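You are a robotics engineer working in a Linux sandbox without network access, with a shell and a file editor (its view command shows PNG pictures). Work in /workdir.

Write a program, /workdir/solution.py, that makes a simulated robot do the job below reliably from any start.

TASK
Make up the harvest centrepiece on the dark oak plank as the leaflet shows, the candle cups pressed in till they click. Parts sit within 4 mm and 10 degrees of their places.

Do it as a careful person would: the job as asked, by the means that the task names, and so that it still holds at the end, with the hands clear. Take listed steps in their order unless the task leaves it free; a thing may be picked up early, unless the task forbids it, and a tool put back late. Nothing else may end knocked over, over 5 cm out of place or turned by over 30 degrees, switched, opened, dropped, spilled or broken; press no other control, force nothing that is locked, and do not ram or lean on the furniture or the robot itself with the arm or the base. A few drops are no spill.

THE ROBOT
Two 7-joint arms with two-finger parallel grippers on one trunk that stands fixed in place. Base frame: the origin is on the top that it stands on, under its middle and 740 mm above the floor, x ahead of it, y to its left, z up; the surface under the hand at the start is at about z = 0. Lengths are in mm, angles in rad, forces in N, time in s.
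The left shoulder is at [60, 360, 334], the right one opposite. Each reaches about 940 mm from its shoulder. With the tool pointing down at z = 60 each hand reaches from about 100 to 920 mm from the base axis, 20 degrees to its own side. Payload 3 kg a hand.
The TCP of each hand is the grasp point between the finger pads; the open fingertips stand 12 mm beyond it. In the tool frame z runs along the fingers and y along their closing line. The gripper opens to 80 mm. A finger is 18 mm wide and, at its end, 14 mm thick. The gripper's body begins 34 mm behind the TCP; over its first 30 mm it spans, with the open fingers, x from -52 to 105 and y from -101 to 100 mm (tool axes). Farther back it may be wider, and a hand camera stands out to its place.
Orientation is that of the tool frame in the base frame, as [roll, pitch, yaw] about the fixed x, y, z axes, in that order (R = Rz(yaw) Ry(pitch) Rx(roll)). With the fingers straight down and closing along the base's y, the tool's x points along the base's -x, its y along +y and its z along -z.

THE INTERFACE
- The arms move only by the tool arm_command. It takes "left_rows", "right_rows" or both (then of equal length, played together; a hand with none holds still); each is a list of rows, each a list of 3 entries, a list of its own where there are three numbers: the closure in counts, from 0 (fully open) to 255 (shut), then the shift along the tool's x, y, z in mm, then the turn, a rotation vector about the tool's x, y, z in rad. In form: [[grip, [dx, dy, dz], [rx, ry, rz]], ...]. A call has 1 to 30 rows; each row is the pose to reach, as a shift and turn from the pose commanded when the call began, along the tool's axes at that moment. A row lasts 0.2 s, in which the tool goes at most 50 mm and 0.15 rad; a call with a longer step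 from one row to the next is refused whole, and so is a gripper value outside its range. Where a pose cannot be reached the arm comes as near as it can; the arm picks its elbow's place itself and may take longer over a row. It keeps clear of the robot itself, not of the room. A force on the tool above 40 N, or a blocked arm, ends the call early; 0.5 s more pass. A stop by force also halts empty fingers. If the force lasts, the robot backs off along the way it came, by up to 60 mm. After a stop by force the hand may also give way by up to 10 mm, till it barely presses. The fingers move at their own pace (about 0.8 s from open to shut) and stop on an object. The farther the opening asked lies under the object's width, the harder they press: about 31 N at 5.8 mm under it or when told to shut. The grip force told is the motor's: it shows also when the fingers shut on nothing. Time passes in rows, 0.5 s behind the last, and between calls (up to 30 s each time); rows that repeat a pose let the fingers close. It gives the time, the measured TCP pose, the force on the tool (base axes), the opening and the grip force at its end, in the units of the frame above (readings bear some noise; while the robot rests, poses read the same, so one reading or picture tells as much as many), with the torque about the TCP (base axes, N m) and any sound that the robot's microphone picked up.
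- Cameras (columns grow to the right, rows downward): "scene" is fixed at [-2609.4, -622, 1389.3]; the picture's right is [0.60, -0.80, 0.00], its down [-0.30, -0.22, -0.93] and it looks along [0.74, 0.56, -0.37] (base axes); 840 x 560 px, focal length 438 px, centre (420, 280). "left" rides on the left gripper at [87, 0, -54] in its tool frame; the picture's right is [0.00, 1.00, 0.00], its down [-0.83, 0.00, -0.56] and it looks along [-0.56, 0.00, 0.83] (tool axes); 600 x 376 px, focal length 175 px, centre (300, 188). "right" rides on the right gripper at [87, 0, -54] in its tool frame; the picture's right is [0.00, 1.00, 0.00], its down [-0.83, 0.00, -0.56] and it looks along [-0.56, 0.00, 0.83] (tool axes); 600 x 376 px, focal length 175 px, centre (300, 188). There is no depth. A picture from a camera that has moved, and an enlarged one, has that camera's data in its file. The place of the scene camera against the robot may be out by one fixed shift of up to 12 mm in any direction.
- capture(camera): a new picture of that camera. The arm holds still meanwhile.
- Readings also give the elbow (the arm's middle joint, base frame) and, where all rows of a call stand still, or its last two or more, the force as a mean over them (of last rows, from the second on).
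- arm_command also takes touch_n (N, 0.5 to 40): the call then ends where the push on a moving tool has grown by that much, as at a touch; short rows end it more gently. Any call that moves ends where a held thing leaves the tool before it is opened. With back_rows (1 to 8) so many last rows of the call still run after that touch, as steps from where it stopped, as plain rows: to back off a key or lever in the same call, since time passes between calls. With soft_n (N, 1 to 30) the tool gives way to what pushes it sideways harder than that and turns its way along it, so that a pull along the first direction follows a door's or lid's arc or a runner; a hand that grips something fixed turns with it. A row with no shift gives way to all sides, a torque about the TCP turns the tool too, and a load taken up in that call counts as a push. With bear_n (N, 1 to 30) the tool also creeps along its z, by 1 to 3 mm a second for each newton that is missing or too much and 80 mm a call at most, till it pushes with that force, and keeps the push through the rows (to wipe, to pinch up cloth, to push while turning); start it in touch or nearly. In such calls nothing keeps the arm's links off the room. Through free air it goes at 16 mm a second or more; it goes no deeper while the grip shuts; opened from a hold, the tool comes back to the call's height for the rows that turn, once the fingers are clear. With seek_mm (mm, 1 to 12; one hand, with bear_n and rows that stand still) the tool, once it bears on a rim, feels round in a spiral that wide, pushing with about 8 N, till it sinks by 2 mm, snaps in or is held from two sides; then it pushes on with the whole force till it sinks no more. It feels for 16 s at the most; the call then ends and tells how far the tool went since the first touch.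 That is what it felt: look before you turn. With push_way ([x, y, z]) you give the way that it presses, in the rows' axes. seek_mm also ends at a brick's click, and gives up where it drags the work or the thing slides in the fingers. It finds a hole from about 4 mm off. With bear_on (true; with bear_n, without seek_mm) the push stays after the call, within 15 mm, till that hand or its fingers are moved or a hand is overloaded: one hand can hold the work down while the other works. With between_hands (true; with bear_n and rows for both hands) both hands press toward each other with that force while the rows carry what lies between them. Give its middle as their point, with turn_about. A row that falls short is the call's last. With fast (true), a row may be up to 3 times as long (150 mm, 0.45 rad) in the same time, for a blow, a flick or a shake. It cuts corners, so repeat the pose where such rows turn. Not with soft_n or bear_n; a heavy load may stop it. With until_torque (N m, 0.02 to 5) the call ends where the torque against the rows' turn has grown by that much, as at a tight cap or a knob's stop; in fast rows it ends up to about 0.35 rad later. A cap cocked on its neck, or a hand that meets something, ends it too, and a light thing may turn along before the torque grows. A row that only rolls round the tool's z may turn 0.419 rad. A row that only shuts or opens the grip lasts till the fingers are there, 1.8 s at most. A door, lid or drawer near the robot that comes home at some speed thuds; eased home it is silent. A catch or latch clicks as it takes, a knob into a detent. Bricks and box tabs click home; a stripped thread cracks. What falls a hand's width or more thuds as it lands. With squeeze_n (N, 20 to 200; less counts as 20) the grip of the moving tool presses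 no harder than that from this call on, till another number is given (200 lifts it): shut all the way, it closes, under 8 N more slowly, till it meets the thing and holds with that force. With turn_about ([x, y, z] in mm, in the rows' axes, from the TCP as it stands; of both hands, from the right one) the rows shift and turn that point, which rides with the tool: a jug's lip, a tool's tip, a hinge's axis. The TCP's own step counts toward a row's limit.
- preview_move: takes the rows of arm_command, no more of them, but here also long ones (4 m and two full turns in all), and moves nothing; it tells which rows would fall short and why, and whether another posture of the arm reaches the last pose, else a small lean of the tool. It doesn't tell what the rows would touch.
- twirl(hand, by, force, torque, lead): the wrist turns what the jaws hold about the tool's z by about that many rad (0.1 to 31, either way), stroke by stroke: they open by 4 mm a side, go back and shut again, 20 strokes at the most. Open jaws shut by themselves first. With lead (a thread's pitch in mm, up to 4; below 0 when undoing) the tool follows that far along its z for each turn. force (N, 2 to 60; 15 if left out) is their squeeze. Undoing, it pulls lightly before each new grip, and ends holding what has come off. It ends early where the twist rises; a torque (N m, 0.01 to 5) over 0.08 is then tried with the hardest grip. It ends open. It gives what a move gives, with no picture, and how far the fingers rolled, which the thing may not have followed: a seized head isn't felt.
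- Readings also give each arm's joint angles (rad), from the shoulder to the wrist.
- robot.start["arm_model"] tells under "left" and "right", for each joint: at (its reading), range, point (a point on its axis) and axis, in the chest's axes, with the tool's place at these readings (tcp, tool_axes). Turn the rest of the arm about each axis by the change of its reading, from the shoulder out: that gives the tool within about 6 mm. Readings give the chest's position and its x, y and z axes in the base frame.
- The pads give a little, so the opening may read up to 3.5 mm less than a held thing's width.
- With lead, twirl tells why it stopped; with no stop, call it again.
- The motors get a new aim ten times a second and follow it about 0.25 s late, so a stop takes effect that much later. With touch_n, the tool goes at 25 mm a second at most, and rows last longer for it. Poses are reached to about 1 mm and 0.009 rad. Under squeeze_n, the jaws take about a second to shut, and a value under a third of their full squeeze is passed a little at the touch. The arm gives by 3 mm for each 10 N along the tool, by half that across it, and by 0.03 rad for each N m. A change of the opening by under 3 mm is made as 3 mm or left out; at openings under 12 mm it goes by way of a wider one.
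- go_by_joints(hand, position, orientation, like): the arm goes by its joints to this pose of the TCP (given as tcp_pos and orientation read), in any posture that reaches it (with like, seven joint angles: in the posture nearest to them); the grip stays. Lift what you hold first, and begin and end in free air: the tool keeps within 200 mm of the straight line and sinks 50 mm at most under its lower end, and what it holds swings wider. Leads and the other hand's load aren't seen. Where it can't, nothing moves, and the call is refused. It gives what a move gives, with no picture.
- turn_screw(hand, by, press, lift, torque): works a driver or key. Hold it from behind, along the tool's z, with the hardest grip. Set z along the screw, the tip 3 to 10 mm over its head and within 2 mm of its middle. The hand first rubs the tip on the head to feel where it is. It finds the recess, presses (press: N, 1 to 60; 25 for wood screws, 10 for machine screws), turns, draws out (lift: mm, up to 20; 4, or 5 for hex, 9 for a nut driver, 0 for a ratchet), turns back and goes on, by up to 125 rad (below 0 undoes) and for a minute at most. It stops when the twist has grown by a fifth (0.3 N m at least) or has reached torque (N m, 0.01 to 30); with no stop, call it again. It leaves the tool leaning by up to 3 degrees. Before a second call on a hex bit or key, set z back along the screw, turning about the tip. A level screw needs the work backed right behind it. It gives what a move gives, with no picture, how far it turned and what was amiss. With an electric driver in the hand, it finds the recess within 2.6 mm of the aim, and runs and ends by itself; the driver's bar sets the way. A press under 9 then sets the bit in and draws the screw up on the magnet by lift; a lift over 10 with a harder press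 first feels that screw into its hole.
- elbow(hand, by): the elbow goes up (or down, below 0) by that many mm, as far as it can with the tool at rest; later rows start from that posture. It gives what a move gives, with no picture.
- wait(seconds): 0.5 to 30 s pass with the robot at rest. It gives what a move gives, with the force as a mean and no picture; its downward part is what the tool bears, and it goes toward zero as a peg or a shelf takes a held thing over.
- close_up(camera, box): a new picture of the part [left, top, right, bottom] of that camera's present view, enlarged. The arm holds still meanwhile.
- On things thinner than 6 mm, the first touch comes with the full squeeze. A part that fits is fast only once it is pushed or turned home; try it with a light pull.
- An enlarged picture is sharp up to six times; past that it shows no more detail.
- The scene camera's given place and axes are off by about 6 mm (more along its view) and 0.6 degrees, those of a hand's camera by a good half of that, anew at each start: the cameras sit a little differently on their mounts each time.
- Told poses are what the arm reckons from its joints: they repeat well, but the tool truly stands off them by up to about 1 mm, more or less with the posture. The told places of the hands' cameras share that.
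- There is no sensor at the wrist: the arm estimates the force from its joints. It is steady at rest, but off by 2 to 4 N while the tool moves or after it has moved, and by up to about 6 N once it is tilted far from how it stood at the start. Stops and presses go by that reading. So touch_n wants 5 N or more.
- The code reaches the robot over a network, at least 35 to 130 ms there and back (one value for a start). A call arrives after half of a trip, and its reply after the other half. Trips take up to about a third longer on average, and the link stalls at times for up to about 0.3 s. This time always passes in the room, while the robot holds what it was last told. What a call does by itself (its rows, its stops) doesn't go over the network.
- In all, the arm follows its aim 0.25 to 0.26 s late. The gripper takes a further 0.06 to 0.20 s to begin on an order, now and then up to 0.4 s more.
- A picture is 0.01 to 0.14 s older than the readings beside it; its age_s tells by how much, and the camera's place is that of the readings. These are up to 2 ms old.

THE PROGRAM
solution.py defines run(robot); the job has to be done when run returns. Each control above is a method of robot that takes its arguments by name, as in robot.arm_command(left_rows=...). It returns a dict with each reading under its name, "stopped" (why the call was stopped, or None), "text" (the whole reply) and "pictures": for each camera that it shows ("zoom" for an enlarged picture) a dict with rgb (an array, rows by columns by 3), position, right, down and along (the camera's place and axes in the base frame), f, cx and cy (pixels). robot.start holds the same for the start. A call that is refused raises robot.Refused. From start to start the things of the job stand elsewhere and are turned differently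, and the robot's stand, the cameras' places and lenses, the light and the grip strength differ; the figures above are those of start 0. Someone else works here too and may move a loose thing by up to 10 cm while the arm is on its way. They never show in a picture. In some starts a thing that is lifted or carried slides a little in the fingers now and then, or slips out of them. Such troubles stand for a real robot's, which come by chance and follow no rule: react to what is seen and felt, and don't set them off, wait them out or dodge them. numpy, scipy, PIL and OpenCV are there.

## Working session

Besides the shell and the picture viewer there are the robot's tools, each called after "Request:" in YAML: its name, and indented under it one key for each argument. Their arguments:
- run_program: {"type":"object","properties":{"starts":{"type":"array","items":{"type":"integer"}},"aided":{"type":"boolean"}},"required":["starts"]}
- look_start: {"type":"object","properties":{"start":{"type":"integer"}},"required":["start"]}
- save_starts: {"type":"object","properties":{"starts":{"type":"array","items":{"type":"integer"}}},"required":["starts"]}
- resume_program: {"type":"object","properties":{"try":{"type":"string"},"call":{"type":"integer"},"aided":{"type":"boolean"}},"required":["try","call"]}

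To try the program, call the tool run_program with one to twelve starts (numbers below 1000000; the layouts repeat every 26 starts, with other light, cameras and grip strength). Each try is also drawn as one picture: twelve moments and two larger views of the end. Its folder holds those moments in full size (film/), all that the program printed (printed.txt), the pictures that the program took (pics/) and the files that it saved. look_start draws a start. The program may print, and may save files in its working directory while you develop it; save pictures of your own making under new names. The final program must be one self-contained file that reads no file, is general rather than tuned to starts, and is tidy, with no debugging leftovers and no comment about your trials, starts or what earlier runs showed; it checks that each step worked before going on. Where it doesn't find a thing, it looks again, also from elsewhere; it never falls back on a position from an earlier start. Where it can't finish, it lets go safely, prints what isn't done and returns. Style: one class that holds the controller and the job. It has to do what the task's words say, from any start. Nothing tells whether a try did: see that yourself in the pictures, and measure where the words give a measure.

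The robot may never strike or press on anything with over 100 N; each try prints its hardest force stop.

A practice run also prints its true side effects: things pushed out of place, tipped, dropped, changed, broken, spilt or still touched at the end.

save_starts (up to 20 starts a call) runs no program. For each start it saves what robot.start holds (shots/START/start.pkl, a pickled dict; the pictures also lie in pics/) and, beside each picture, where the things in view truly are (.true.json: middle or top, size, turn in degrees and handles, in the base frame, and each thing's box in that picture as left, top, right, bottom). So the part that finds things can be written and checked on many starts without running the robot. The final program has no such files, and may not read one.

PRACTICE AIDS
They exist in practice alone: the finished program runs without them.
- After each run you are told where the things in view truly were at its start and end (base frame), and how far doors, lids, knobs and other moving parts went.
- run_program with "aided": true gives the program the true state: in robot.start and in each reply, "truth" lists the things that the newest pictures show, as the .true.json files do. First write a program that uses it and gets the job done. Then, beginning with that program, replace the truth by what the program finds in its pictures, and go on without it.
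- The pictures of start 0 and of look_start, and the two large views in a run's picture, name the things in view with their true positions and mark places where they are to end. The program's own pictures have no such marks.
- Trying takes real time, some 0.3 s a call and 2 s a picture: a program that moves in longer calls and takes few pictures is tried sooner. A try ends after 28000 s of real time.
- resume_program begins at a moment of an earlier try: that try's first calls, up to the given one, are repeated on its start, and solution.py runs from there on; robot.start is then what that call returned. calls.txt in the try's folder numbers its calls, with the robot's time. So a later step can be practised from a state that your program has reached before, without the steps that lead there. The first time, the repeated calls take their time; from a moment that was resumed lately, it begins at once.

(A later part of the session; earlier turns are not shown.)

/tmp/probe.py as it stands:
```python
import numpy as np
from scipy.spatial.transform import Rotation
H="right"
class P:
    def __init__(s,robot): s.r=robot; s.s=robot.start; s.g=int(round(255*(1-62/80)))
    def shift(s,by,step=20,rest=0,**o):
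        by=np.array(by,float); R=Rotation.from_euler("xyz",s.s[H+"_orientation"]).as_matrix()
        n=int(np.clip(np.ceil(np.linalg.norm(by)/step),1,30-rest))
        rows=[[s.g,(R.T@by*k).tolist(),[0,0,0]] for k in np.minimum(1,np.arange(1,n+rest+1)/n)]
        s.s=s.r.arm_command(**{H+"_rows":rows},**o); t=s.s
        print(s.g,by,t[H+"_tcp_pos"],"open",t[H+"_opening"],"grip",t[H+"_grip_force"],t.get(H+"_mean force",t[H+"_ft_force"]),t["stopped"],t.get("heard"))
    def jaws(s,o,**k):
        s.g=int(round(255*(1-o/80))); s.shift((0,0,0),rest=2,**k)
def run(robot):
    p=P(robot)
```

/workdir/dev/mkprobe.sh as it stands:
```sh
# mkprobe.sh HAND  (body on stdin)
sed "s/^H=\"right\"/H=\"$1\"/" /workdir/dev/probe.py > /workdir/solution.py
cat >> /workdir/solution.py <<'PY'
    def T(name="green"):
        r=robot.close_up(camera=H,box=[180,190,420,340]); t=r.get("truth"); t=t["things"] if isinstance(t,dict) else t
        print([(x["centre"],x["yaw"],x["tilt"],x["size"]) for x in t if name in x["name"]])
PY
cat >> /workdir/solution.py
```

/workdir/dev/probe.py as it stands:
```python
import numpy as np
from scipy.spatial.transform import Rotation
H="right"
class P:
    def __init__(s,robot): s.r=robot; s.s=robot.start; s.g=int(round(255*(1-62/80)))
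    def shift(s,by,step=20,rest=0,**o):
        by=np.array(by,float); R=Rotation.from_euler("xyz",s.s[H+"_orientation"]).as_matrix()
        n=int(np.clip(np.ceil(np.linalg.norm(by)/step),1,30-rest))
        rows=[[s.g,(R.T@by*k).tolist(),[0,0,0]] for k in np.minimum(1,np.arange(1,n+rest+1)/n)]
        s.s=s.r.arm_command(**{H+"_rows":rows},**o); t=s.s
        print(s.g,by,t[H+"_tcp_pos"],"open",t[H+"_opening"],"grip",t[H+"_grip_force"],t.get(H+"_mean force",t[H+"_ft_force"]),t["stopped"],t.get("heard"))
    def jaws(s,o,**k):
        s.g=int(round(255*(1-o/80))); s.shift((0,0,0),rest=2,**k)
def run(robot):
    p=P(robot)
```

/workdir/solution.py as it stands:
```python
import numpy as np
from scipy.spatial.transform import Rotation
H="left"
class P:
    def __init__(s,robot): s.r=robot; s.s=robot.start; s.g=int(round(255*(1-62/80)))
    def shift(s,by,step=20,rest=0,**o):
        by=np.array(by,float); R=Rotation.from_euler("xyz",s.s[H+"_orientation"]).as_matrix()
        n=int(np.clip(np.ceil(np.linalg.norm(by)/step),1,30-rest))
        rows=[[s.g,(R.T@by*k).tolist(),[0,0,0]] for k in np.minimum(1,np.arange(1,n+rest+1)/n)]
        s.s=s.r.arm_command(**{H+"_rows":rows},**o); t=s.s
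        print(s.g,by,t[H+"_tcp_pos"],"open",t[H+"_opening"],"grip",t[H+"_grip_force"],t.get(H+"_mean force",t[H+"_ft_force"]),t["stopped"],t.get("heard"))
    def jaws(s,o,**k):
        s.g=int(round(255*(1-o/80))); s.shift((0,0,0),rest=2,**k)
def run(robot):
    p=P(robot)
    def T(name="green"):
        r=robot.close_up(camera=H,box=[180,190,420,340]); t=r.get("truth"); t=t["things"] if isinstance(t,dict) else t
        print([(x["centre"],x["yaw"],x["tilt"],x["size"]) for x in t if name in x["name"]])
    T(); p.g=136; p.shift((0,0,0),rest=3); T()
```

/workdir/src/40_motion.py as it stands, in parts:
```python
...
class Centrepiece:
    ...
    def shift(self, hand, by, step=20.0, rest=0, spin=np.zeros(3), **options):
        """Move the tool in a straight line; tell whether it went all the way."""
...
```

```bash
cd /workdir && cat src/60_job.py
```

```text
    # ------------------------------------------------------------ planning

    def seat(self, sort, hole):
        return upright(sort, (*on_board(self.boards["plank"], HOLES[hole])[:2], sort.seat))

    def roominess(self, points, without):
        """How well the hands can work at points: clear of things, edges, the arms' bases and places tried before."""
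        (x, y, _), (right, left, _) = points.T, self.extent
        gaps = [distance_to(body, points) for body in self.obstacles(without)[1:]]
        near_bases = sum(np.maximum(320 - norm((points - shoulder(hand))[:, :2], axis=1), 0) for hand in HANDS)
        tried = sum(np.maximum(120 - norm(points - used, axis=1), 0) for used in self.stopovers)
        room = np.min(gaps + [x - 40, y - right - 40, left - y - 40], 0)
        return np.minimum(room, 120) - near_bases ** 2 / 200 - 2 * tried

    def free_spots(self, near, without=None):
        """Roomy places on the bench, those near a point first."""
        right, left, depth = self.extent
        points = grid(np.arange(150, depth - 160, 15), np.arange(right + 130, left - 130, 15), 20).reshape(-1, 3)
        worth = self.roominess(points, without) - 0.12 * norm(points - near, axis=1)
        worth[clearance(np.insert(points, 3, 45, 1)[:, None], self.obstacles(without)[1:]) < 0] = -np.inf
        for _ in range(5):
            if worth.max() > -np.inf:
                spot = points[worth.argmax()]
                worth[norm(points - spot, axis=1) < 150] = -np.inf
                yield spot * (1, 1, 0)

    def choose(self, holds, *stages):
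        """The best hand and hold, with a move for each stage's tool poses; else None.

        The cheapest poses are checked for the whole arm, and priced anew, till the cheapest are all checked."""
        own = np.array([hold.cost for hold in holds])
        for _ in range(500):
            totals = {hand: own + sum(cheapest(ways, hand, len(holds)) for ways in stages) for hand in HANDS}
            hand = self.holder() or min(HANDS, key=lambda hand: totals[hand].min())
            number = totals[hand].argmin()
            if totals[hand][number] > 40:
                break
            picks = [(ways, np.where(ways.number == number, ways.cost[hand], np.inf).argmin()) for ways in stages]
            unchecked = [(ways, k) for ways, k in picks if (hand, k) not in ways.checked]
            if not unchecked:
                return SimpleNamespace(hand=hand, hold=holds[number], cost=totals[hand][number], direct=True,
                                       moves=[ways.checked[hand, k] for ways, k in picks])
            ways, k = unchecked[-1]
            move = self.posture_above(hand, ways.p[k], ways.R[k], unit(ways.up[k]), ways.solids)
            twins = ways.twin == ways.twin[k]
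            ways.cost[hand][twins] = ways.risk[twins] + (move.cost if move else np.inf)
            ways.cost[hand][k] -= 1
            ways.checked[hand, k] = move and SimpleNamespace(**vars(move), opening=ways.opening[k])
        return None

    def plan_stopover(self, sort, hole, options, stages, part=None, height=0):
        """The best plan to lay a part down so that it can be taken from there to its hole; else None."""
        seat, solids, proper = self.seat(sort, hole), self.obstacles(part), holds(sort, sort.grips[0])
        mounting = tool_poses(proper, seat, solids, True)
        best = None
        for tilt in resting_tilts(sort):
            for tried, spot in enumerate(self.free_spots(seat.tip, part)):
                for rest in resting_poses(sort, spot + height * Z, tilt):
                    plan = self.choose(options, *stages, tool_poses(options, rest, solids, True, *stages))
                    if plan and plan.cost + 6 < cost_of(best):
                        onward = self.choose(proper, tool_poses(proper, rest, solids, False, mounting), mounting)
                        plan.direct, plan.cost = False, plan.cost + min(cost_of(onward), 20) + 3 + 6 * (tilt > 2)
                        best = min(best, plan, key=cost_of)
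                if cost_of(best) < 15 + 4 * tried:
                    return best
                if tried and not best:
                    break
        return best

    def plan_grasp(self, part, hole):
        """The best plan to take a part to its hole, directly or by way of a stopover; else None."""
        sort, solids, seat = part.sort, self.obstacles(part), self.seat(part.sort, hole)
        slender = sort.family in ("posy", "candle") and abs(part.axis[2]) < 0.3
        best = None
        for swivel, grip in itertools.product(SWIVELS if slender else [0], sort.grips):
            if cost_of(best) > 16 and (taken := swivelled(part, np.mean(grip[1]), swivel, solids)):
                options, askew = holds(sort, grip), swivel != 0
                taking = tool_poses(options, taken, solids + askew * part_solids(part), False, wide=askew)
                if self.choose(options, taking):
                    plan = self.choose(options, taking, tool_poses(options, seat, solids, True, taking))
                    dbg("direct", swivel, grip[0], grip[2], show(plan))  #DBG
                    best = min(best, plan, key=cost_of)
                    if cost_of(best) > 13:
                        plan = self.plan_stopover(sort, hole, options, [taking], part)
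                        dbg("stopover", show(plan))  #DBG
                        best = min(best, plan, key=cost_of)
        return best

    def plan_nudge(self, part):
        """A way to push a part that lies too near something into the open; else None."""
        others, balls = self.obstacles(part)[1:], part_balls(part)
        lowest = part_points(part.sort, part.tip, part.axis)[:, 2].min()
        middle = np.append(balls[:, :2].mean(0), max(lowest, 0) + 4)
        edges = [place[2] + k * np.pi / 2 for place in (*self.boards.values(), self.leaflet) for k in range(4)]
        lengths, openings, options = np.arange(0, 241, 20), (0, 0.35 * part.sort.length), []
        for heading in (*np.radians(np.arange(0, 360, 15)), *edges):
            way, side, _ = rot(2, heading).T
            gaps = clearance(carried(balls, np.outer(lengths, way), np.eye(3)), others, 30)
            room = self.roominess(middle + np.outer(lengths, way), part)
            gains = (room - room[0])[np.cumprod((gaps > min(gaps[0], 0) - 3) & (room > room[0] - 12)) > 0]
            for k, aside, opening in itertools.product(range(len(gains))[2:5:2], range(-16, 17, 8), openings):
                cost = (abs(aside) / 3 + 3 * (not opening) - (gains[k] + gains.max() + lengths[k]) / 8
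                        + self.random.uniform(0, 2))
                options += pushes(part_solids(part), others, middle + aside * side, lengths[k] * way, opening, cost)
        return self.easiest(options, others)

    def plan_slide(self, hole):
        """A way to push the plank's end with that hole back, the plank turning a little as it slides; else None."""
        place, end = self.boards["plank"], np.sign(HOLES[hole, 0])
        plank = [board_solid("plank", place)] + [body for part in self.placed.values() for body in part_solids(part)]
        others = [body for body in self.obstacles()[1:] if distance_to(plank[0], body.centre * (1, 1, 0)) > 1]
        back, xs, options = rot(2, place[2]) @ Y, np.linspace(-170, 170, 50), []
        rear = on_board(place, np.outer(xs, X) + (0, 62, 20))
        ways = np.arange(2, max(PLANK_LEEWAY - norm((place - [*self.slid_from, place][0])[:2]), 3), 2)
        for aside in end * np.arange(0, 61, 10):
            swept = rear + np.multiply.outer(np.outer(ways, 1 + xs * aside / PLANK_SPREAD ** 2), back)
            way = 2 * np.cumprod(clearance(np.insert(swept, 3, 3, 2), others) > 0).sum()
            at_fingers, at_hole = way * (1 + np.array([aside, HOLES[hole, 0]]) * aside / PLANK_SPREAD ** 2)
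            if at_hole > 12:
                options += pushes(plank, others, on_board(place, (aside, -60, 14)), min(at_fingers, 42) * back, 0,
                                  -at_hole / 2)
        return self.easiest(options, others + plank)

    def easiest(self, options, solids):
        """The best of these pushes that an arm can make, with that arm's posture above it; else None."""
        best = None
        for push, hand in itertools.product(sorted(options, key=cost_of), HANDS):
            if push.cost + 5 < cost_of(best):
                posture = self.posture_above(hand, push.p, push.R, Z, solids, push.shift, 30 * Z)
                if cost_of(posture) < 10 and push.cost + 2 * posture.cost < cost_of(best):
                    best = SimpleNamespace(**vars(push) | vars(posture) | {"cost": push.cost + 2 * posture.cost})
        return best

    def cramped(self, part, hole):
        """Whether the hands have hardly any room at a hole, as close to an arm's base."""
        proper = holds(part.sort, part.sort.grips[0])
        mounting = tool_poses(proper, self.seat(part.sort, hole), self.obstacles(part), True)
        return cost_of(self.choose(proper, mounting)) > 6.5

    # ------------------------------------------------------------ handling

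    def go(self, posture):
        if not self.travel(posture.hand, posture.q):
            raise Setback(f"the {posture.hand} arm finds no way")

    def holder(self):
        return next((hand for hand in HANDS if self.held[hand]), None)

    def in_hand(self, hand):
        return moved(self.held[hand], *self.pose(hand))

    def pick_up(self, part, hold, grasp):
        hand, sort, up = grasp.hand, part.sort, grasp.up
        self.set_jaws(hand, grasp.opening, squeeze_n=20 if sort.family in ("gourd", "posy") else 30)
        self.go(grasp)
        above = grasp.p + min(grasp.height, 60) * up
        self.shift(hand, above - self.pose(hand)[0], step=8)
        view = self.picture_of(hand, middle_of(part), 60)
        aside, fit = offset_in(view, part)
        dbg("  check", view.n, aside, fit)  #DBG
        if aside > 8 or fit < 0.1:
            self.failed[hand].append((above, grasp.R))
            raise Setback(f"the {sort.name} is not where it was")
        if self.home_in(hand, above - 5 * up, grasp.R, 0.6) and self.feel_to(hand, grasp.p, 2.5):
            if not self.state["stopped"]:
                self.home_in(hand, grasp.p, grasp.R, 0.8)
            self.close_on(hand, hold)
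        dbg("  shut", self.opening(hand), self.state[hand + "_grip_force"], self.pose(hand)[0] - grasp.p, self.force(hand))  #DBG
        if self.squeeze(hand) < 5 or not min(0.72 * hold.width, hold.width - 3.2) < self.opening(hand) < hold.width + 4:
            self.failed[hand].append((above, grasp.R))
            self.set_jaws(hand, grasp.opening + 6, rest=2)
            self.shift(hand, grasp.p + 85 * up - self.pose(hand)[0], step=8)
            raise Setback(f"the fingers didn't get round the {sort.name}")
        self.loose = [other for other in self.loose if other is not part]
        self.placed = {key: other for key, other in self.placed.items() if other is not part}
        self.held[hand] = hold
        self.shift(hand, 30 * Z, step=5)
        self.shift(hand, 60 * Z, step=12)
        self.check_hold(hand)

    def shove(self, move, force):
        """Push something along the bench with the fingers, no harder than that."""
        hand = move.hand
        dbg("shove", hand, move.p, move.shift)  #DBG
        self.in_doubt = True
        self.set_jaws(hand, move.opening)
        self.go(move)
        if self.feel_to(hand, move.p, 3):
            self.shift(hand, move.shift, step=2.5, touch_n=force)
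            dbg("shoved", self.pose(hand)[0] - move.p, self.force(hand))  #DBG
            self.shift(hand, -8 * unit(move.shift))
        self.shift(hand, 90 * Z, step=12)
        self.set_jaws(hand, 80)

    def let_go(self, hand, opening):
        """Open the fingers and draw them clear; gives the part as it was left."""
        part = self.in_hand(hand)
        self.set_jaws(hand, opening, rest=2)
        self.held[hand] = None
        self.shift(hand, -45 * self.pose(hand)[1][:, 2], step=8)
        self.shift(hand, 50 * Z)
        return part

    def lay_down(self, move):
        """Lay the held part on a free place of the bench, from where it can be taken anew."""
        self.go(move)
        self.set_down(move.hand, move.opening)

    def set_down(self, hand, opening):
        """Lower the held part till it touches, and leave it there."""
        part = self.in_hand(hand)
        height = part_points(part.sort, part.tip, part.axis)[:, 2].min()
        if self.feel_to(hand, self.pose(hand)[0] + (10 - height) * Z, 4):
            self.shift(hand, -11.5 * Z, step=0.6, touch_n=5)
        self.check_hold(hand)
        dbg("laid", self.in_hand(hand).tip, degrees_between(self.in_hand(hand).axis, Z), self.force(hand))  #DBG
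        self.loose.append(self.let_go(hand, opening))
        self.stopovers.append(middle_of(self.loose[-1]))

    def lift_clear(self, hand):
        """Take the other arm out of the way, and raise a part that is held low."""
        self.park(OTHER[hand])
        if self.in_hand(hand).tip[2] < self.held[hand].sort.mouth + 35:
            self.shift(hand, 45 * Z, step=12)
        self.check_hold(hand)

    def put_aside(self, hand, hole):
        """Lay down a held part that cannot go into its hole as it is."""
        hold = self.held[hand]
        self.lift_clear(hand)
        for height in (0, 6, 14):
            plan = self.plan_stopover(hold.sort, hole, [hold], [], height=height)
            if plan:
                self.lay_down(plan.moves[0])
                return
        raise Setback(f"the {hold.sort.name} can be neither mounted nor laid down as it is held")

    def measure_hold(self, hand, marks=()):
        """With the other hand's camera, see how the part sits in the fingers; tell whether that could be done.

        The marks are holes of the plank to be seen along with it, which tie the plank to the same pictures."""
        part = self.in_hand(hand)
        sort = part.sort
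        points = np.vstack([part.tip + np.outer((0, 6, 12, 20, min(sort.middle, 50)), part.axis), *marks])
        views = self.look_around(OTHER[hand], points, 35, 2, (42, 30, 54) if sort.family == "candle" else (24, 35, 46))
        self.check_hold(hand)
        if len(views) < 2 or (marks and not self.anchor(views)):
            dbg("NO MEASURE", len(views))  #DBG
            return False
        if sort.family == "candle":
            views.append(self.picture_of(hand, points[:5], 30))
        p, R = self.pose(hand)

        def doubt(tip, axis):
            slide = tip - part.tip + (axis - part.axis) * (part.axis @ (p - part.tip))
            aside = (tip + axis * (axis @ (p - tip)) - p) @ R[:, 1]
            return (5 * max(abs(aside) - 2, 0) + 10 * max(norm(slide) - 12, 0) + 0.3 * norm(tip - part.tip)
                    + 0.3 * degrees_between(axis, part.axis))

        rough, fine = (matcher(sort, views, middle_of(part), detail, self.alike(part)) for detail in (0.9, 0.25))
        found = max((refine(sort, rough, middle_of(part), turn(R[:, 1] * swing) @ part.axis, spread, 10, doubt)
                     for swing, spread in ((0, 2), (0, 6), (0.4, 4), (-0.4, 4))), key=lambda pose: pose.score)
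        found = refine(sort, fine, middle_of(found), found.axis, 0.8, 14, doubt)
        if sort is POSY:
            found = trued(found, views)
        dbg("measured", sort.name, R.T @ (found.tip - part.tip), degrees_between(found.axis, part.axis), "fit", found.fit, "open", self.opening(hand), "sep", round(degrees_between(views[0].p - part.tip, views[1].p - part.tip)), dump("hold", (slim(views), found)))  #DBG
        far_fetched = found.fit < 0.1 and degrees_between(found.axis, part.axis) > 12
        if far_fetched or not all(tip_shows(view, found) for view in views[:2]):
            dbg("NO TIP")  #DBG
            return False
        vars(self.held[hand]).update(vars(seen_from(found, p, R)))
        return True

    def measure_in_the_open(self, hand):
        """Hold the part up between the arms to measure the hold there, and look at the plank's holes."""
        hold = self.held[hand]
        self.lift_clear(hand)
        for spot in self.free_spots(np.array([330, -60 * SIDE[hand], 0])):
            plan = self.choose([hold], tool_poses([hold], upright(hold.sort, spot + 70 * Z), self.obstacles(), True))
            if plan and self.travel(hand, plan.moves[0].q) and self.measure_hold(hand):
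                break
            self.park(OTHER[hand])
        holes = on_board(self.boards["plank"], HOLES)[self.free_holes()] + 3 * Z
        for watcher in (OTHER[hand], hand):
            if self.park(OTHER[hand]) and self.anchor(self.look_around(watcher, holes, 20, 1, (60, 75, 45))):
                return
        raise Setback("the plank is not where it was")

    def pose_over(self, hand, hole, height):
        """The nearest tool pose that has the held part upright, its tip so high over the hole's mouth."""
        part, R = self.in_hand(hand), self.pose(hand)[1]
        R = Rotation.align_vectors([Z], [part.axis])[0].as_matrix() @ R
        tip = (*self.seat(part.sort, hole).tip[:2], part.sort.mouth + height)
        return tip - R @ self.held[hand].tip, R

    def can_right(self, hand, hole):
        """Whether a small turn sets the held part upright, with room for the gripper all the way down."""
        sort = self.held[hand].sort
        p, R = self.pose_over(hand, hole, sort.seat - sort.mouth)
        gap = clearance(carried(PALM, p + np.outer((0, 25, 50), Z), R), self.obstacles()).min()
        return gap > -1 and degrees_between(self.in_hand(hand).axis, Z) < 12

    def bring_over(self, hand, hole):
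        """Carry the held part to just above its hole; gives the move, or None if this hold allows none."""
        hold = self.held[hand]
        self.lift_clear(hand)
        for _ in range(4):
            plan = self.choose([hold], tool_poses([hold], self.seat(hold.sort, hole), self.obstacles(), True))
            dbg("over", show(plan), plan and plan.moves[0].q)  #DBG
            if plan and self.travel(hand, plan.moves[0].q):
                lower = self.pose(hand)[0] + Z * (hold.sort.mouth + 22 - self.in_hand(hand).tip[2])
                if not self.feel_to(hand, lower, 4):
                    self.shift(hand, 20 * Z)
                self.check_hold(hand)
                return plan.moves[0]
        return None

    def bear_down(self, hand, idle):
        """Push the held part down till it is home or bears all it may; tell whether it is well in its hole.

        A cup is pressed till it clicks, and a posy set on the hole's bottom so that it stays upright.
        Candles and gourds sink the last bit by themselves."""
        sort, entry = self.held[hand].sort, self.pose(hand)[0]
        self.shift(hand, np.zeros(3), rest=2)
        for _ in range(30):
            self.check_hold(hand)
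            left, push = self.in_hand(hand).tip[2] - sort.seat, self.force(hand) - idle
            dbg("  push", left, push, self.pose(hand)[0][:2] - entry[:2], self.clicked)  #DBG
            limit = 3.5 if sort is not CUP else 6 if left > 13 else 31
            if self.clicked or push[2] > limit or left < {"cup": -7, "posy": 0.3}.get(sort.family, 1.3):
                break
            if left > 8 or sort is not CUP:
                entry = self.pose(hand)[0]
            aside = (0.06 * push + 0.7 * (entry - self.pose(hand)[0])) * (1, 1, 0)
            self.shift(hand, aside - Z * (1.6 if sort is CUP else 1.2), step=0.7, rest=2)
        self.shift(hand, 0.3 * max(push[2] - 1, 0) * Z, step=3, rest=1)
        return left < 8 if sort is not CUP else self.clicked or (left < 11 and push[2] > 10)

    def push_home(self, hand, hole, aside):
        """Lower the part into its hole; tell whether it went in, or else draw it back.

        A cup that is well in would bring the plank up with it, so it is gripped anew and pressed again instead."""
        hold = self.held[hand]
        sort, (p, R) = hold.sort, self.pose_over(hand, hole, 4)
        aligned = self.home_in(hand, p + 16 * Z, R, 1.5) and self.home_in(hand, p + aside, R)
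        idle, self.clicked = self.force(hand), False
        dbg("  aligned", self.pose(hand)[0] - p - aside, self.force(hand), aligned)  #DBG
        if aligned:
            self.shift(hand, -Z * (2 + sort.mouth - sort.seat), step=0.8, touch_n=5)
        if not (aligned and self.bear_down(hand, idle)):
            self.shift(hand, Z * (sort.mouth + 22 - self.in_hand(hand).tip[2]), step=3)
            return False
        for _ in range(4):
            if sort is not CUP or self.clicked:
                break
            self.set_jaws(hand, hold.width + 6, rest=2)
            self.close_on(hand, hold)
            self.bear_down(hand, idle)
        if sort is CUP and not self.clicked:
            print(f"Not done: the cup in hole {hole + 1} is pressed in but has not clicked.")
        return True

    def mount_part(self, hand, hole):
        """Put the held part into its hole and let go; tell whether this hold allowed it."""
        hold, holes = self.held[hand], on_board(self.boards["plank"], HOLES)
        mark = min(holes[self.free_holes()], key=lambda other: norm(other - holes[hole])) + 3 * Z
        move, misses = self.bring_over(hand, hole), 0
        for _ in range(7):
            if not move:
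                break
            tip = hold.tip
            if not self.measure_hold(hand, [mark]):
                self.measure_in_the_open(hand)
                move = self.bring_over(hand, hole)
            elif not self.can_right(hand, hole):
                move = self.bring_over(hand, hole)
            self.park(OTHER[hand])
            if move and norm(hold.tip - tip) < 10:
                if self.push_home(hand, hole, rot(2, 2.1 * misses) @ X * 1.3 * (misses > 1)):
                    self.placed[hold.sort.name, hole] = self.seat(hold.sort, hole)
                    self.settings[hole] += 1
                    self.failed, self.stopovers = {hand: [] for hand in HANDS}, []
                    self.let_go(hand, move.opening)
                    return True
                misses += 1
                if misses % 2 == 0:
                    self.failed[hand].append((move.p + move.height * Z, move.R))
                    move = self.bring_over(hand, hole)
            elif move:
                self.home_in(hand, *self.pose_over(hand, hole, 20), 1.5)
            self.check_hold(hand)
        return False

    # ------------------------------------------------------------ the job

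    def check_seat(self, sort, hole):
        """Look whether a mounted part stands at its place; if it doesn't, it is to be found and mounted anew.

        Gives the part as it was seen, or None if no camera got a look."""
        part = self.placed[sort.name, hole]
        points = part.tip + np.outer(np.linspace(sort.mouth - sort.seat + 5, min(sort.length, 110), 4), Z)
        views = self.look_with_either(points, 45, 2, (35, 50), part)
        if len(views) < 2:
            return None
        self.anchor(views)
        seat, others = self.seat(sort, hole), self.alike(self.placed[sort.name, hole])
        match = matcher(sort, views, middle_of(seat), 0.35, others, sort.mouth)
        found = refine(sort, match, middle_of(seat), Z, 2, 14, lambda tip, axis: 4 * norm(tip - seat.tip))
        if sort is POSY:
            found = trued(found, views, sort.mouth)
        dbg("verify", sort.name, middle_of(found) - middle_of(seat), degrees_between(found.axis, Z), "fit", found.fit, dump("verify", (slim(views), found)))  #DBG
        off = np.abs(middle_of(found) - middle_of(seat)) / (5, 5, 7 if sort is POSY else 4)
        if found.fit < 0.15 or off.max() > 1 or degrees_between(found.axis, Z) > 13:
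            del self.placed[sort.name, hole]
            raise Setback(f"the {sort.name} doesn't sit at its place")
        return found

    def draw_if_leaning(self, seen, hole):
        """Take out a posy that has toppled against the rim of its wide hole, so that it is set in anew."""
        posy, seat = self.placed[POSY.name, hole], self.seat(POSY, hole)
        posy.tip, posy.axis = seen.tip + (POSY.seat - seen.tip[2]) * seen.axis, seen.axis
        aside = norm((posy.tip + POSY.length / 2 * posy.axis - seat.tip)[:2])
        dbg("lean", aside, self.settings[hole])  #DBG
        if aside > 2.8 and self.settings[hole] < MOST_SETTINGS:
            for hand in HANDS:
                self.park(hand)
            proper, solids = holds(POSY, POSY.grips[0]), self.obstacles(posy)
            taking = tool_poses(proper, posy, solids, False)
            plan = self.choose(proper, taking, tool_poses(proper, seat, solids, True, taking))
            dbg("draw", show(plan))  #DBG
            if cost_of(plan) < 13:
                self.pick_up(posy, plan.hold, plan.moves[0])

    def fetch(self, sort, hole):
        """Pick up a part of that sort, or else make more room for that: at its hole or where it lies."""
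        parts = [part for part in self.loose if part.sort is sort]
        if not parts:
            raise Setback(f"no {sort.name} is to be seen")
        part = min(parts, key=lambda part: norm(part.tip - self.seat(sort, hole).tip))
        self.examine(part)
        for hand in HANDS:
            self.park(hand)
        if len(self.slid_from) < 3 and self.cramped(part, hole) and (move := self.plan_slide(hole)):
            self.slid_from.append(self.boards["plank"])
            self.shove(move, 32)
        elif plan := self.plan_grasp(part, hole):
            self.pick_up(part, plan.hold, plan.moves[0])
            if not plan.direct:
                self.lay_down(plan.moves[1])
        elif move := self.plan_nudge(part):
            self.stopovers.append(middle_of(part))
            self.shove(move, 8)
        else:
            raise Setback(f"the fingers cannot get at the {sort.name}")

    def fit_in(self, sort, hole):
        """Bring a part to its place, or at least a step nearer to it."""
        if self.in_doubt:
            self.take_stock()
        if not self.holder():
            self.fetch(sort, hole)
        hand = self.holder()
        if hand and not self.mount_part(hand, hole):
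            self.put_aside(hand, hole)
        elif hand and sort is not CUP:
            seen = self.check_seat(sort, hole)
            if seen and sort is POSY:
                self.draw_if_leaning(seen, hole)

    def look_over(self):
        """See that all that was mounted still stands; the cups are held by their clicks."""
        keys = [(sort, hole) for step in STEPS[1:] for sort, hole in step]
        middles = np.array([middle_of(self.placed[sort.name, hole]) for sort, hole in keys])
        views = self.look_with_either(middles + 130 * Z, 150, 2, (60, 75))
        for sort, hole in keys:
            part = self.placed[sort.name, hole]
            dbg("final", sort.name, agreement(part, showing(views, middle_of(part)), sort.mouth))  #DBG
            if agreement(part, showing(views, middle_of(part)), sort.mouth) < 0.3:
                self.check_seat(sort, hole)

    def to_do(self):
        return [(sort, hole) for step in STEPS for sort, hole in step if (sort.name, hole) not in self.placed]

    def make_up(self):
        """Mount the parts in the leaflet's order, whatever happens on the way, and take the hands clear."""
        for hand in HANDS:
            self.shift(hand, Z * max(400 - self.pose(hand)[0][2], 0), step=40)
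        goes = Counter()
        while self.to_do() and max(goes.values(), default=0) < MOST_GOES:
            sort, hole = self.to_do()[0]
            dbg("=====", sort.name, hole, "t", self.state["time"], "cpu", time.process_time())  #DBG
            try:
                self.fit_in(sort, hole)
                if not self.to_do():
                    self.look_over()
            except (Setback, self.robot.Refused) as trouble:
                print(f"Looking again: {trouble}.")
                dbg("SETBACK", trouble)  #DBG
                self.in_doubt = True
            goes.update((sort.name, hole) for sort, hole in self.to_do()[:1])
        self.wind_up()

    def wind_up(self):
        """Let go of anything still held, take both hands clear and say what isn't done."""
        hand = self.holder()
        for release in (lambda: self.put_aside(hand, self.to_do()[0][1]), lambda: self.set_down(hand, 60)):
            try:
                if self.holder():
                    release()
            except (Setback, self.robot.Refused) as trouble:
                print(f"While letting go: {trouble}.")
        for hand in HANDS:
            self.park(hand)
        if self.to_do():
            print("Not done: " + ", ".join(f"the {sort.name} in hole {hole + 1}" for sort, hole in self.to_do()) + ".")
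        dbg("END", self.state["time"], "cpu", time.process_time(), self.boards.get("plank"))  #DBG


def run(robot):
    Centrepiece(robot).make_up()
```

```bash
cd /workdir && sh dev/mkprobe.sh left <<'EOF'
    p.g=255; p.shift((0,0,0),rest=3); p.shift((0,0,0),rest=8); p.shift((0,0,30),step=5); p.shift((0,0,0),rest=8); T()
EOF
```

```text
(no output)
```

Request:
resume_program:
  try: "057_start96"
  call: 916
  aided: true

```text
start 96: the program ran to its end; ended at 1735 s after 5 calls; force stops 0; side effects: cp green broken; cp green is still touched; picture: runs/061_start96/film.png
truly, at the start (base frame, mm): oak plank middle [321.0, 130.0, 23.0], turned -86.0 degrees; short candle middle [381.0, 476.0, 63.0], turned -87.0 degrees; tall candle middle [377.0, 551.0, 83.0], turned -87.0 degrees; short candle middle [384.0, 401.0, 63.0], turned -87.0 degrees; white gourd middle [367.0, -402.0, 30.0], turned -122.0 degrees; orange gourd middle [229.0, -144.0, 18.0], turned -119.0 degrees; green gourd middle [209.0, -95.0, 22.0], turned -74.0 degrees; striped gourd middle [436.0, -42.0, 31.0], turned -106.0 degrees; heather posy middle [418.0, -111.0, 14.0], turned -112.0 degrees; heather posy middle [84.0, -137.0, 14.0], turned -141.0 degrees; candle cup middle [460.0, 388.0, 21.0], turned -176.0 degrees; candle cup middle [218.0, 358.0, 21.0], turned 106.0 degrees; candle cup middle [444.0, 119.0, 21.0], turned 29.0 degrees; centrepiece leaflet middle [642.0, 94.0, 133.0], turned -94.0 degrees; candle block middle [346.0, 475.0, 17.0], turned -87.0 degrees; gourd block middle [325.0, -235.0, 17.0], turned -90.0 degrees
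truly, at the end (base frame, mm): oak plank middle [320.0, 130.0, 23.0], turned -86.0 degrees; short candle middle [358.0, 2.0, 106.0], turned 170.0 degrees; tall candle middle [348.0, 132.0, 127.0], turned -150.0 degrees; short candle middle [340.0, 261.0, 107.0], turned -28.0 degrees; white gourd middle [283.0, 253.0, 53.0], turned 139.0 degrees; orange gourd middle [288.0, 170.0, 51.0], turned 95.0 degrees; green gourd middle [210.0, -98.0, 53.0], turned 166.0 degrees; striped gourd middle [436.0, -42.0, 31.0], turned -106.0 degrees; heather posy middle [344.0, 196.0, 81.0], turned -41.0 degrees; heather posy middle [349.0, 64.0, 81.0], turned -107.0 degrees; candle cup middle [357.0, 2.0, 50.0], turned -154.0 degrees; candle cup middle [340.0, 262.0, 51.0], turned 36.0 degrees; candle cup middle [348.0, 132.0, 51.0], turned 164.0 degrees; gourd block middle [325.0, -235.0, 17.0], turned -90.0 degrees
255 [0. 0. 0.] [210.9, -106.9, 24.6] open 39.2 grip 17.3 [1.46, 2.22, -0.65] None None
255 [0. 0. 0.] [210.9, -106.9, 24.6] open 39.2 grip 16.8 [1.57, 2.24, -0.51] None None
255 [ 0.  0. 30.] [210.8, -106.5, 54.9] open 39.2 grip 16.6 [0.9, 2.7, -2.0] None None
255 [0. 0. 0.] [210.8, -106.6, 54.8] open 39.2 grip 17.4 [0.88, 2.71, -1.87] None None
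[([210.0, -98.0, 53.0], 166.0, 91, [45.0, 47.0, 69.0])]
```

```bash
cd /workdir && sh dev/mkprobe.sh left <<'EOF'
    for g in (100,111,121):
        p.g=g; p.shift((0,0,0),rest=3); p.shift((0,0,0),rest=5)
    p.shift((0,0,30),step=5); p.shift((0,0,0),rest=8); T()
EOF
```

```text
(no output)
```

Request:
resume_program:
  try: "057_start96"
  call: 916
  aided: true

```text
start 96: the program ran to its end; ended at 1740 s after 9 calls; force stops 0; side effects: cp green is still touched; picture: runs/062_start96/film.png
truly, at the start (base frame, mm): oak plank middle [321.0, 130.0, 23.0], turned -86.0 degrees; short candle middle [381.0, 476.0, 63.0], turned -87.0 degrees; tall candle middle [377.0, 551.0, 83.0], turned -87.0 degrees; short candle middle [384.0, 401.0, 63.0], turned -87.0 degrees; white gourd middle [367.0, -402.0, 30.0], turned -122.0 degrees; orange gourd middle [229.0, -144.0, 18.0], turned -119.0 degrees; green gourd middle [209.0, -95.0, 22.0], turned -74.0 degrees; striped gourd middle [436.0, -42.0, 31.0], turned -106.0 degrees; heather posy middle [418.0, -111.0, 14.0], turned -112.0 degrees; heather posy middle [84.0, -137.0, 14.0], turned -141.0 degrees; candle cup middle [460.0, 388.0, 21.0], turned -176.0 degrees; candle cup middle [218.0, 358.0, 21.0], turned 106.0 degrees; candle cup middle [444.0, 119.0, 21.0], turned 29.0 degrees; centrepiece leaflet middle [642.0, 94.0, 133.0], turned -94.0 degrees; candle block middle [346.0, 475.0, 17.0], turned -87.0 degrees; gourd block middle [325.0, -235.0, 17.0], turned -90.0 degrees
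truly, at the end (base frame, mm): oak plank middle [320.0, 130.0, 23.0], turned -86.0 degrees; short candle middle [358.0, 2.0, 106.0], turned 170.0 degrees; tall candle middle [348.0, 132.0, 127.0], turned -150.0 degrees; short candle middle [340.0, 261.0, 107.0], turned -28.0 degrees; white gourd middle [283.0, 253.0, 53.0], turned 139.0 degrees; orange gourd middle [288.0, 170.0, 51.0], turned 95.0 degrees; green gourd middle [210.0, -98.0, 53.0], turned 168.0 degrees; striped gourd middle [436.0, -42.0, 31.0], turned -106.0 degrees; heather posy middle [344.0, 196.0, 81.0], turned -41.0 degrees; heather posy middle [349.0, 64.0, 81.0], turned -107.0 degrees; candle cup middle [357.0, 2.0, 50.0], turned -154.0 degrees; candle cup middle [340.0, 262.0, 51.0], turned 36.0 degrees; candle cup middle [348.0, 132.0, 51.0], turned 164.0 degrees; gourd block middle [325.0, -235.0, 17.0], turned -90.0 degrees
100 [0. 0. 0.] [210.9, -107.0, 24.7] open 50.4 grip 0.1 [1.5, 2.2, -0.73] None None
100 [0. 0. 0.] [210.9, -107.0, 24.7] open 50.4 grip 0.0 [1.51, 2.18, -0.72] None None
111 [0. 0. 0.] [210.9, -107.0, 24.7] open 45.3 grip 0.2 [1.48, 2.19, -0.68] None None
111 [0. 0. 0.] [210.9, -107.0, 24.7] open 45.3 grip 0.6 [1.46, 2.18, -0.66] None None
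121 [0. 0. 0.] [210.9, -107.0, 24.7] open 43.3 grip 5.9 [1.44, 2.16, -0.61] None None
121 [0. 0. 0.] [210.9, -107.0, 24.7] open 43.3 grip 6.0 [1.48, 2.21, -0.56] None None
121 [ 0.  0. 30.] [210.9, -106.6, 54.8] open 43.3 grip 6.0 [-0.4, 3.6, 1.1] None None
121 [0. 0. 0.] [210.8, -106.8, 54.7] open 43.3 grip 6.1 [-0.4, 3.62, 1.17] None None
[([210.0, -98.0, 53.0], 168.0, 91, [45.0, 47.0, 69.0])]
```

```bash
cd /workdir && ls runs | tr '\n' ' ' | cut -c1-3000; echo; for d in runs/032_*; do echo $d; awk '/===== green/{f=1} /===== striped/{f=0} f' $d/log.txt | grep -E "shut|measured|SETBACK" | cut -c1-150 | head -6; done
```

```text
003_start1 004_start24 005_start24 006_start24 007_start12 007_start24 008_start29 008_start33 008_start36 008_start39 008_start44 008_start46 008_start48 008_start49 009_start24 010_start24 011_start24 012_start24 013_start24 014_start24 015_start24 015_start49 016_start24 017_start36 017_start46 017_start49 018_start12 018_start29 018_start36 018_start46 018_start48 018_start49 019_start12 019_start24 019_start33 019_start36 019_start39 019_start46 019_start48 019_start49 020_start24 021_start24 022_start24 023_start36 024_start24 024_start39 025_start12 025_start26 025_start27 025_start28 025_start30 025_start31 025_start36 025_start37 025_start39 025_start48 026_start27 026_start28 026_start30 026_start31 026_start32 026_start34 026_start35 026_start36 026_start37 026_start40 026_start41 026_start42 027_start27 027_start37 027_start42 027_start43 027_start44 027_start45 027_start47 027_start51 027_start52 027_start55 027_start59 027_start64 028_start44 029_start44 030_start44 031_start44 032_start41 032_start44 032_start52 032_start55 032_start65 032_start66 032_start68 032_start69 032_start71 032_start72 032_start73 032_start74 033_start66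 034_start66 035_start66 036_start66 037_start66 038_start66 039_start66 040_start66 041_start44 042_start73 043_start73 044_start73 045_start73 046_start73 047_start73 048_start73 049_start44 050_start66 051_start66 051_start72 051_start75 051_start76 051_start77 051_start79 051_start80 051_start82 051_start83 051_start85 051_start88 051_start89 052_start88 053_start88 054_start88 055_start88 056_start88 057_start100 057_start101 057_start90 057_start91 057_start92 057_start93 057_start94 057_start95 057_start96 057_start97 057_start98 057_start99 058_start96 059_start96 060_start96 061_start96 062_start96 

runs/032_start41
[1601]   shut 43.4 6.8 [-0.28  0.39 -0.02] [0.83 0.67 0.98]
[1654]   shift right [0. 0. 0.] stopped in row 3 (right hand): the held thing left the tool; the commanded pose is now the measured one None [-0.38 -0
[1654]   shut 42.3 17.4 [-0.04 -0.4  -0.41] [-0.38 -0.4   0.  ]
[1674] measured green gourd [-0.82  2.02 -1.29] 1.83 fit 0.51 open 42.3 sep 44 35
runs/032_start44
[1639]   shut 43.4 6.8 [ 0.01  0.05 -0.12] [-0.58  0.83  2.2 ]
[1663] measured green gourd [ 1.6  -1.13  0.28] 2.49 fit 0.34 open 43.4 sep 53 36
runs/032_start52
[1306]   shut 42.5 15.0 [ 0.01  0.22 -0.41] [0.13 1.06 0.96]
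[1317] SWING right stopped (right hand): the held thing left the tool; the commanded pose is now the measured one thud [-0.24  0.31  0.07  2.31  0.73 
[1319] SETBACK the green gourd is not in the fingers
[1377]   shift right [0. 0. 0.] stopped in row 3 (right hand): the held thing left the tool; the commanded pose is now the measured one None [ 0.   -0
[1377]   shut 42.7 19.2 [ 0.02 -0.5   0.37] [ 0.   -0.7   4.09]
[1414] measured green gourd [ 0.35 -0.47 -0.74] 1.47 fit 0.43 open 42.7 sep 78 36
runs/032_start55
[1406]   shut 43.6 8.3 [-0.02  0.8   0.08] [1.   1.87 0.96]
[1465]   shut 43.6 7.5 [ 0.41 -0.34 -0.53] [ 1.18 -0.64 -0.17]
[1468]   shift left [ 0.  0. 60.] stopped in row 5 (left hand): the held thing left the tool; the commanded pose is now the measured one None [ 2.1 -0
[1470] SETBACK the green gourd is not in the fingers
[1532]   shut 43.2 8.4 [-0.16  0.24 -0.09] [ 0.58 -1.63  0.59]
[1591] measured green gourd [ 0.34  0.79 -1.  ] 1.07 fit 0.21 open 43.2 sep 53 37
runs/032_start65
[1321]   shift right [0. 0. 0.] stopped in row 3 (right hand): the held thing left the tool; the commanded pose is now the measured one None [-2.31 -1
[1322]   shut 44.0 8.1 [ 1.12 -0.52 -0.15] [0.7  0.25 1.02]
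[1373]   shut 44.0 9.5 [ 0.47 -0.07 -0.08] [ 1.11 -2.47  0.79]
[1406] measured green gourd [-0.2  -0.44 -0.17] 1.26 fit 0.41 open 44.0 sep 68 31
runs/032_start66
[1193]   shut 40.0 10.3 [0.03 0.1  0.12] [-0.5   2.64  0.82]
[1243]   shut 40.0 9.8 [ 0.2  -0.1   0.22] [-1.29  1.08 -2.19]
[1278] measured green gourd [ 1.05  0.59 -1.31] 1.16 fit 0.32 open 40.0 sep 62 32
runs/032_start68
[1451]   shut 43.3 7.4 [-0.05  0.48 -0.28] [0.96 1.67 0.64]
[1462] SWING right stopped (right hand): the held thing left the tool; the commanded pose is now the measured one thud [ 0.91  0.75  0.08  1.56 -0.29 
[1464] SETBACK the green gourd is not in the fingers
[1523]   shut 43.5 7.2 [-0.29 -0.38  0.19] [ 1.12 -0.78 -1.37]
[1548] measured green gourd [-0.7  -0.48  0.66] 2.42 fit 0.09 open 43.5 sep 65 37
runs/032_start69
[1177]   shut 43.3 9.6 [0.09 0.13 0.38] [0.76 0.72 0.17]
[1199] measured green gourd [ 3.34  1.63 -0.71] 1.47 fit 0.61 open 43.3 sep 46 31
runs/032_start71
[1150]   shut 43.5 9.6 [-0.4  -0.18 -0.47] [-0.29 -0.79  1.78]
[1170] measured green gourd [-0.9   0.3  -0.67] 1.5 fit 0.53 open 43.5 sep 45 32
runs/032_start72
[1638]   shift right [0. 0. 0.] stopped in row 3 (right hand): the held thing left the tool; the commanded pose is now the measured one None [-0.74  0
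[1638]   shut 40.9 20.1 [-0.08 -0.04  0.2 ] [-0.74  0.96  1.64]
[1642] SETBACK the green gourd is not in the fingers
[1696]   shift right [0. 0. 0.] stopped in row 3 (right hand): the held thing left the tool; the commanded pose is now the measured one None [-1.91  1
[1696]   shut 38.0 22.2 [ 0.05 -0.24 -0.33] [-1.91  1.55  1.62]
[1700] SETBACK the green gourd is not in the fingers
runs/032_start73
[1424]   shut 43.4 7.2 [-0.23 -0.42 -0.4 ] [ 1.9  -2.61  1.34]
[1468]   shut 43.1 7.2 [-0.11  0.35 -0.09] [ 0.02 -0.91  0.59]
[1473] SWING right stopped (right hand): the held thing left the tool; the commanded pose is now the measured one None [ 0.56  0.43  0.23  2.08  0.5  
[1475] SETBACK the green gourd is not in the fingers
[1540]   shut 43.4 8.9 [ 0.04  0.47 -0.02] [-0.69  0.16  1.83]
[1592]   shut 41.9 14.4 [0.56 0.03 0.31] [-0.21 -1.74  1.5 ]
runs/032_start74
[1574]   shut 43.7 12.7 [-0.26 -0.1  -0.46] [ 1.13 -1.11  4.21]
[1624]   shut 43.0 8.9 [-0.13  0.49  0.57] [ 0.46 -0.42 -2.03]
[1729] measured green gourd [-0.37 -0.11  0.12] 1.9 fit 0.52 open 43.0 sep 86 35
[1807] measured green gourd [ 4.68 -0.63 -0.  ] 0.46 fit 0.62 open 43.0 sep 53 36
```

```bash
cd /workdir && for d in runs/03[3-9]_* runs/04[0-4]_*; do if [ $(wc -l < $d/printed.txt) -lt 40 ] && grep -q " open " $d/printed.txt; then echo $d; cut -c1-90 $d/printed.txt; fi; done | head -120
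```

```text
runs/035_start66
112 [0. 0. 0.] [276.9, -35.8, 27.3] open 45.0 grip 0.2 [-1.84, 4.3, 0.37] None None
122 [0. 0. 0.] [276.9, -35.7, 27.4] open 40.8 grip 5.6 [-2.18, 3.78, 0.72] None None
132 [0. 0. 0.] [276.9, -35.7, 27.4] open 40.0 grip 10.2 [-2.18, 3.85, 0.83] None None
runs/036_start66
112 [0. 0. 0.] [276.9, -35.8, 27.3] open 45.0 grip 0.2 [-1.84, 4.3, 0.37] None None
122 [0. 0. 0.] [276.9, -35.7, 27.4] open 40.8 grip 5.6 [-2.18, 3.78, 0.72] None None
time: 1245.9
left_tcp_pos: [426.3, 613.3, 471.0]
left_orientation: [-3.117, -0.119, 2.627]
left_ft_force: [-0.2, -1.1, 1.1]
left_mean force: [-0.07, -1.02, 1.05]
left_ft_torque: [-0.22, 0.11, 0.23]
left_opening: 57.5
left_grip_force: 0.2
left_joint angles: [0.716, -0.661, -0.941, 1.997, -0.569, 1.684, -0.628]
left_elbow: [-14.2, 512.0, 613.0]
right_tcp_pos: [276.9, -35.7, 27.4]
right_orientation: [2.775, -0.906, 0.747]
right_ft_force: [-2.1, 4.1, 0.9]
right_mean force: [-2.18, 3.78, 0.72]
right_ft_torque: [-0.33, 0.12, -0.46]
right_opening: 40.8
right_grip_force: 5.6
right_joint angles: [0.503, 0.475, 0.628, 2.723, -2.246, 1.143, -0.504]
right_elbow: [215.0, -219.1, 585.1]
right joints allow a turn about the tool's z of: [3.316, -3.316]
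chest position: [-0.1, 0.2, 334.0]
chest axes: [[1.0, 0.0, 0.0], [0.0, 1.0, 0.0], [0.0, 0.0, 1.0]]
[{'name': 'green gourd', 'centre': [284.0, -30.0, 28.0], 'size': [45.0, 47.0, 69.0], 'yaw'
runs/037_start66
112 [0. 0. 0.] [276.9, -35.8, 27.3] open 45.0 grip 0.2 [-1.84, 4.3, 0.37] None None
[{'name': 'green gourd', 'centre': [284.0, -30.0, 28.0], 'size': [45.0, 47.0, 69.0], 'yaw'
runs/038_start66
71 [0. 0. 0.] [276.8, -35.8, 27.2] open 57.8 grip 0.0 [-1.73, 4.42, 0.15] None None
81 [0. 0. 0.] [276.8, -35.8, 27.2] open 54.8 grip 0.1 [-1.72, 4.39, 0.12] None None
91 [0. 0. 0.] [276.7, -35.8, 27.1] open 51.8 grip 0.1 [-1.72, 4.44, 0.13] None None
101 [0. 0. 0.] [276.7, -35.8, 27.1] open 48.8 grip 0.0 [-1.72, 4.44, 0.15] None None
112 [0. 0. 0.] [276.7, -35.8, 27.1] open 45.0 grip 1.8 [-1.55, 4.39, 0.36] None None
[{'name': 'green gourd', 'centre': [285.0, -30.0, 28.0], 'size': [45.0, 47.0, 69.0], 'yaw'
runs/039_start66
91 [0. 0. 0.] [276.8, -35.8, 27.2] open 51.0 grip 0.0 [-1.73, 4.42, 0.15] None None
101 [0. 0. 0.] [276.8, -35.8, 27.2] open 48.0 grip 0.1 [-1.73, 4.41, 0.12] None None
112 [0. 0. 0.] [276.8, -35.8, 27.2] open 44.0 grip 4.8 [-1.65, 4.46, 0.39] stopped in row 
122 [0. 0. 0.] [276.8, -35.8, 27.3] open 43.0 grip 9.7 [-1.57, 4.48, 0.57] None None
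132 [0. 0. 0.] [276.8, -35.8, 27.4] open 41.2 grip 16.3 [-1.52, 4.47, 0.54] None None
132 [ 0.  0. 30.] [276.5, -36.3, 57.1] open 41.0 grip 15.8 [-2.7, 3.1, -2.9] None None
132 [ 0.  0. 60.] [276.4, -35.8, 117.3] open 41.0 grip 15.7 [-0.4, 1.5, -2.1] None None
142 [0. 0. 0.] [276.5, -35.8, 116.9] open 40.5 grip 16.9 [-0.43, 1.59, -2.33] None None
152 [0. 0. 0.] [276.5, -35.9, 116.9] open 40.5 grip 16.4 [-0.42, 1.59, -2.33] None None
163 [0. 0. 0.] [276.5, -35.9, 116.9] open 40.5 grip 17.3 [-0.42, 1.58, -2.32] None None
runs/040_start66
71 [0. 0. 0.] [276.8, -35.8, 27.2] open 57.8 grip 0.0 [-1.73, 4.42, 0.15] None None
81 [0. 0. 0.] [276.8, -35.8, 27.2] open 54.8 grip 0.1 [-1.72, 4.39, 0.12] None None
91 [0. 0. 0.] [276.7, -35.8, 27.1] open 51.8 grip 0.1 [-1.72, 4.44, 0.13] None None
101 [0. 0. 0.] [276.7, -35.8, 27.1] open 48.8 grip 0.0 [-1.72, 4.44, 0.15] None None
112 [0. 0. 0.] [276.7, -35.8, 27.1] open 45.0 grip 1.8 [-1.55, 4.39, 0.36] None None
122 [0. 0. 0.] [276.8, -35.9, 27.1] open 42.8 grip 9.3 [-0.64, 3.19, 2.28] None None
132 [0. 0. 0.] [276.8, -35.9, 27.3] open 40.5 grip 16.2 [-0.43, 3.07, 2.85] None None
142 [0. 0. 0.] [276.8, -35.9, 27.4] open 37.5 grip 14.8 [-0.36, 3.12, 2.92] None None
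152 [0. 0. 0.] [276.8, -35.9, 27.5] open 35.2 grip 20.0 [-0.42, 3.02, 2.81] None None
163 [0. 0. 0.] [276.7, -36.0, 27.7] open 31.8 grip 20.6 [-0.84, 2.86, 5.51] None None
runs/041_start44
71 [0. 0. 0.] [209.9, -105.7, 24.8] open 57.5 grip 0.1 [-0.75, 0.84, 1.96] None None
81 [0. 0. 0.] [209.9, -105.7, 24.8] open 54.6 grip 0.2 [-0.75, 0.81, 2.0] None None
91 [0. 0. 0.] [209.9, -105.7, 24.7] open 51.5 grip 0.1 [-0.72, 0.8, 2.0] None None
101 [0. 0. 0.] [210.0, -105.7, 24.7] open 48.5 grip 0.1 [-0.73, 0.82, 1.99] None None
112 [0. 0. 0.] [210.0, -105.7, 24.7] open 44.9 grip 1.5 [-0.67, 0.79, 2.08] None None
122 [0. 0. 0.] [210.0, -105.7, 24.6] open 42.8 grip 8.4 [-0.76, 0.82, 2.08] None None
132 [0. 0. 0.] [210.0, -105.7, 24.6] open 41.5 grip 14.1 [-0.8, 0.92, 2.1] None None
142 [0. 0. 0.] [210.0, -105.7, 24.6] open 39.6 grip 16.6 [-0.84, 0.88, 2.09] None None
255 [0. 0. 0.] [210.0, -105.7, 24.6] open 38.9 grip 16.7 [-0.77, 0.93, 2.07] None None
255 [ 0.  0. 30.] [210.5, -105.6, 55.3] open 38.9 grip 17.3 [-0.9, 1.2, 0.4] None None
255 [ 0.  0. 60.] [210.3, -105.5, 114.2] open 38.9 grip 17.7 [-0.6, 1.1, -0.5] None None
255 [0. 0. 0.] [210.3, -105.5, 114.5] open 38.9 grip 17.5 [-0.62, 1.07, -0.58] None None
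```

```bash
cd /workdir && ls runs/032_start69 | grep -v pkl; sh dev/mkprobe.sh left <<'EOF'
    import io,contextlib
    def q(g,rest=3):
        p.g=g
        with contextlib.redirect_stdout(io.StringIO()): p.shift((0,0,0),rest=rest)
        return (g,p.s[H+"_opening"],p.s[H+"_grip_force"],(p.s["stopped"] or "")[:20],p.s.get("heard"))
    for g in (118,121,124,127,130,133,136,140):
        q(60); a=q(g); b=q(g,8); q(60); c=q(118); print(a,b,c)
EOF
```

```text
calls.txt
film
film.png
log.txt
pics
printed.txt
solution.py
```

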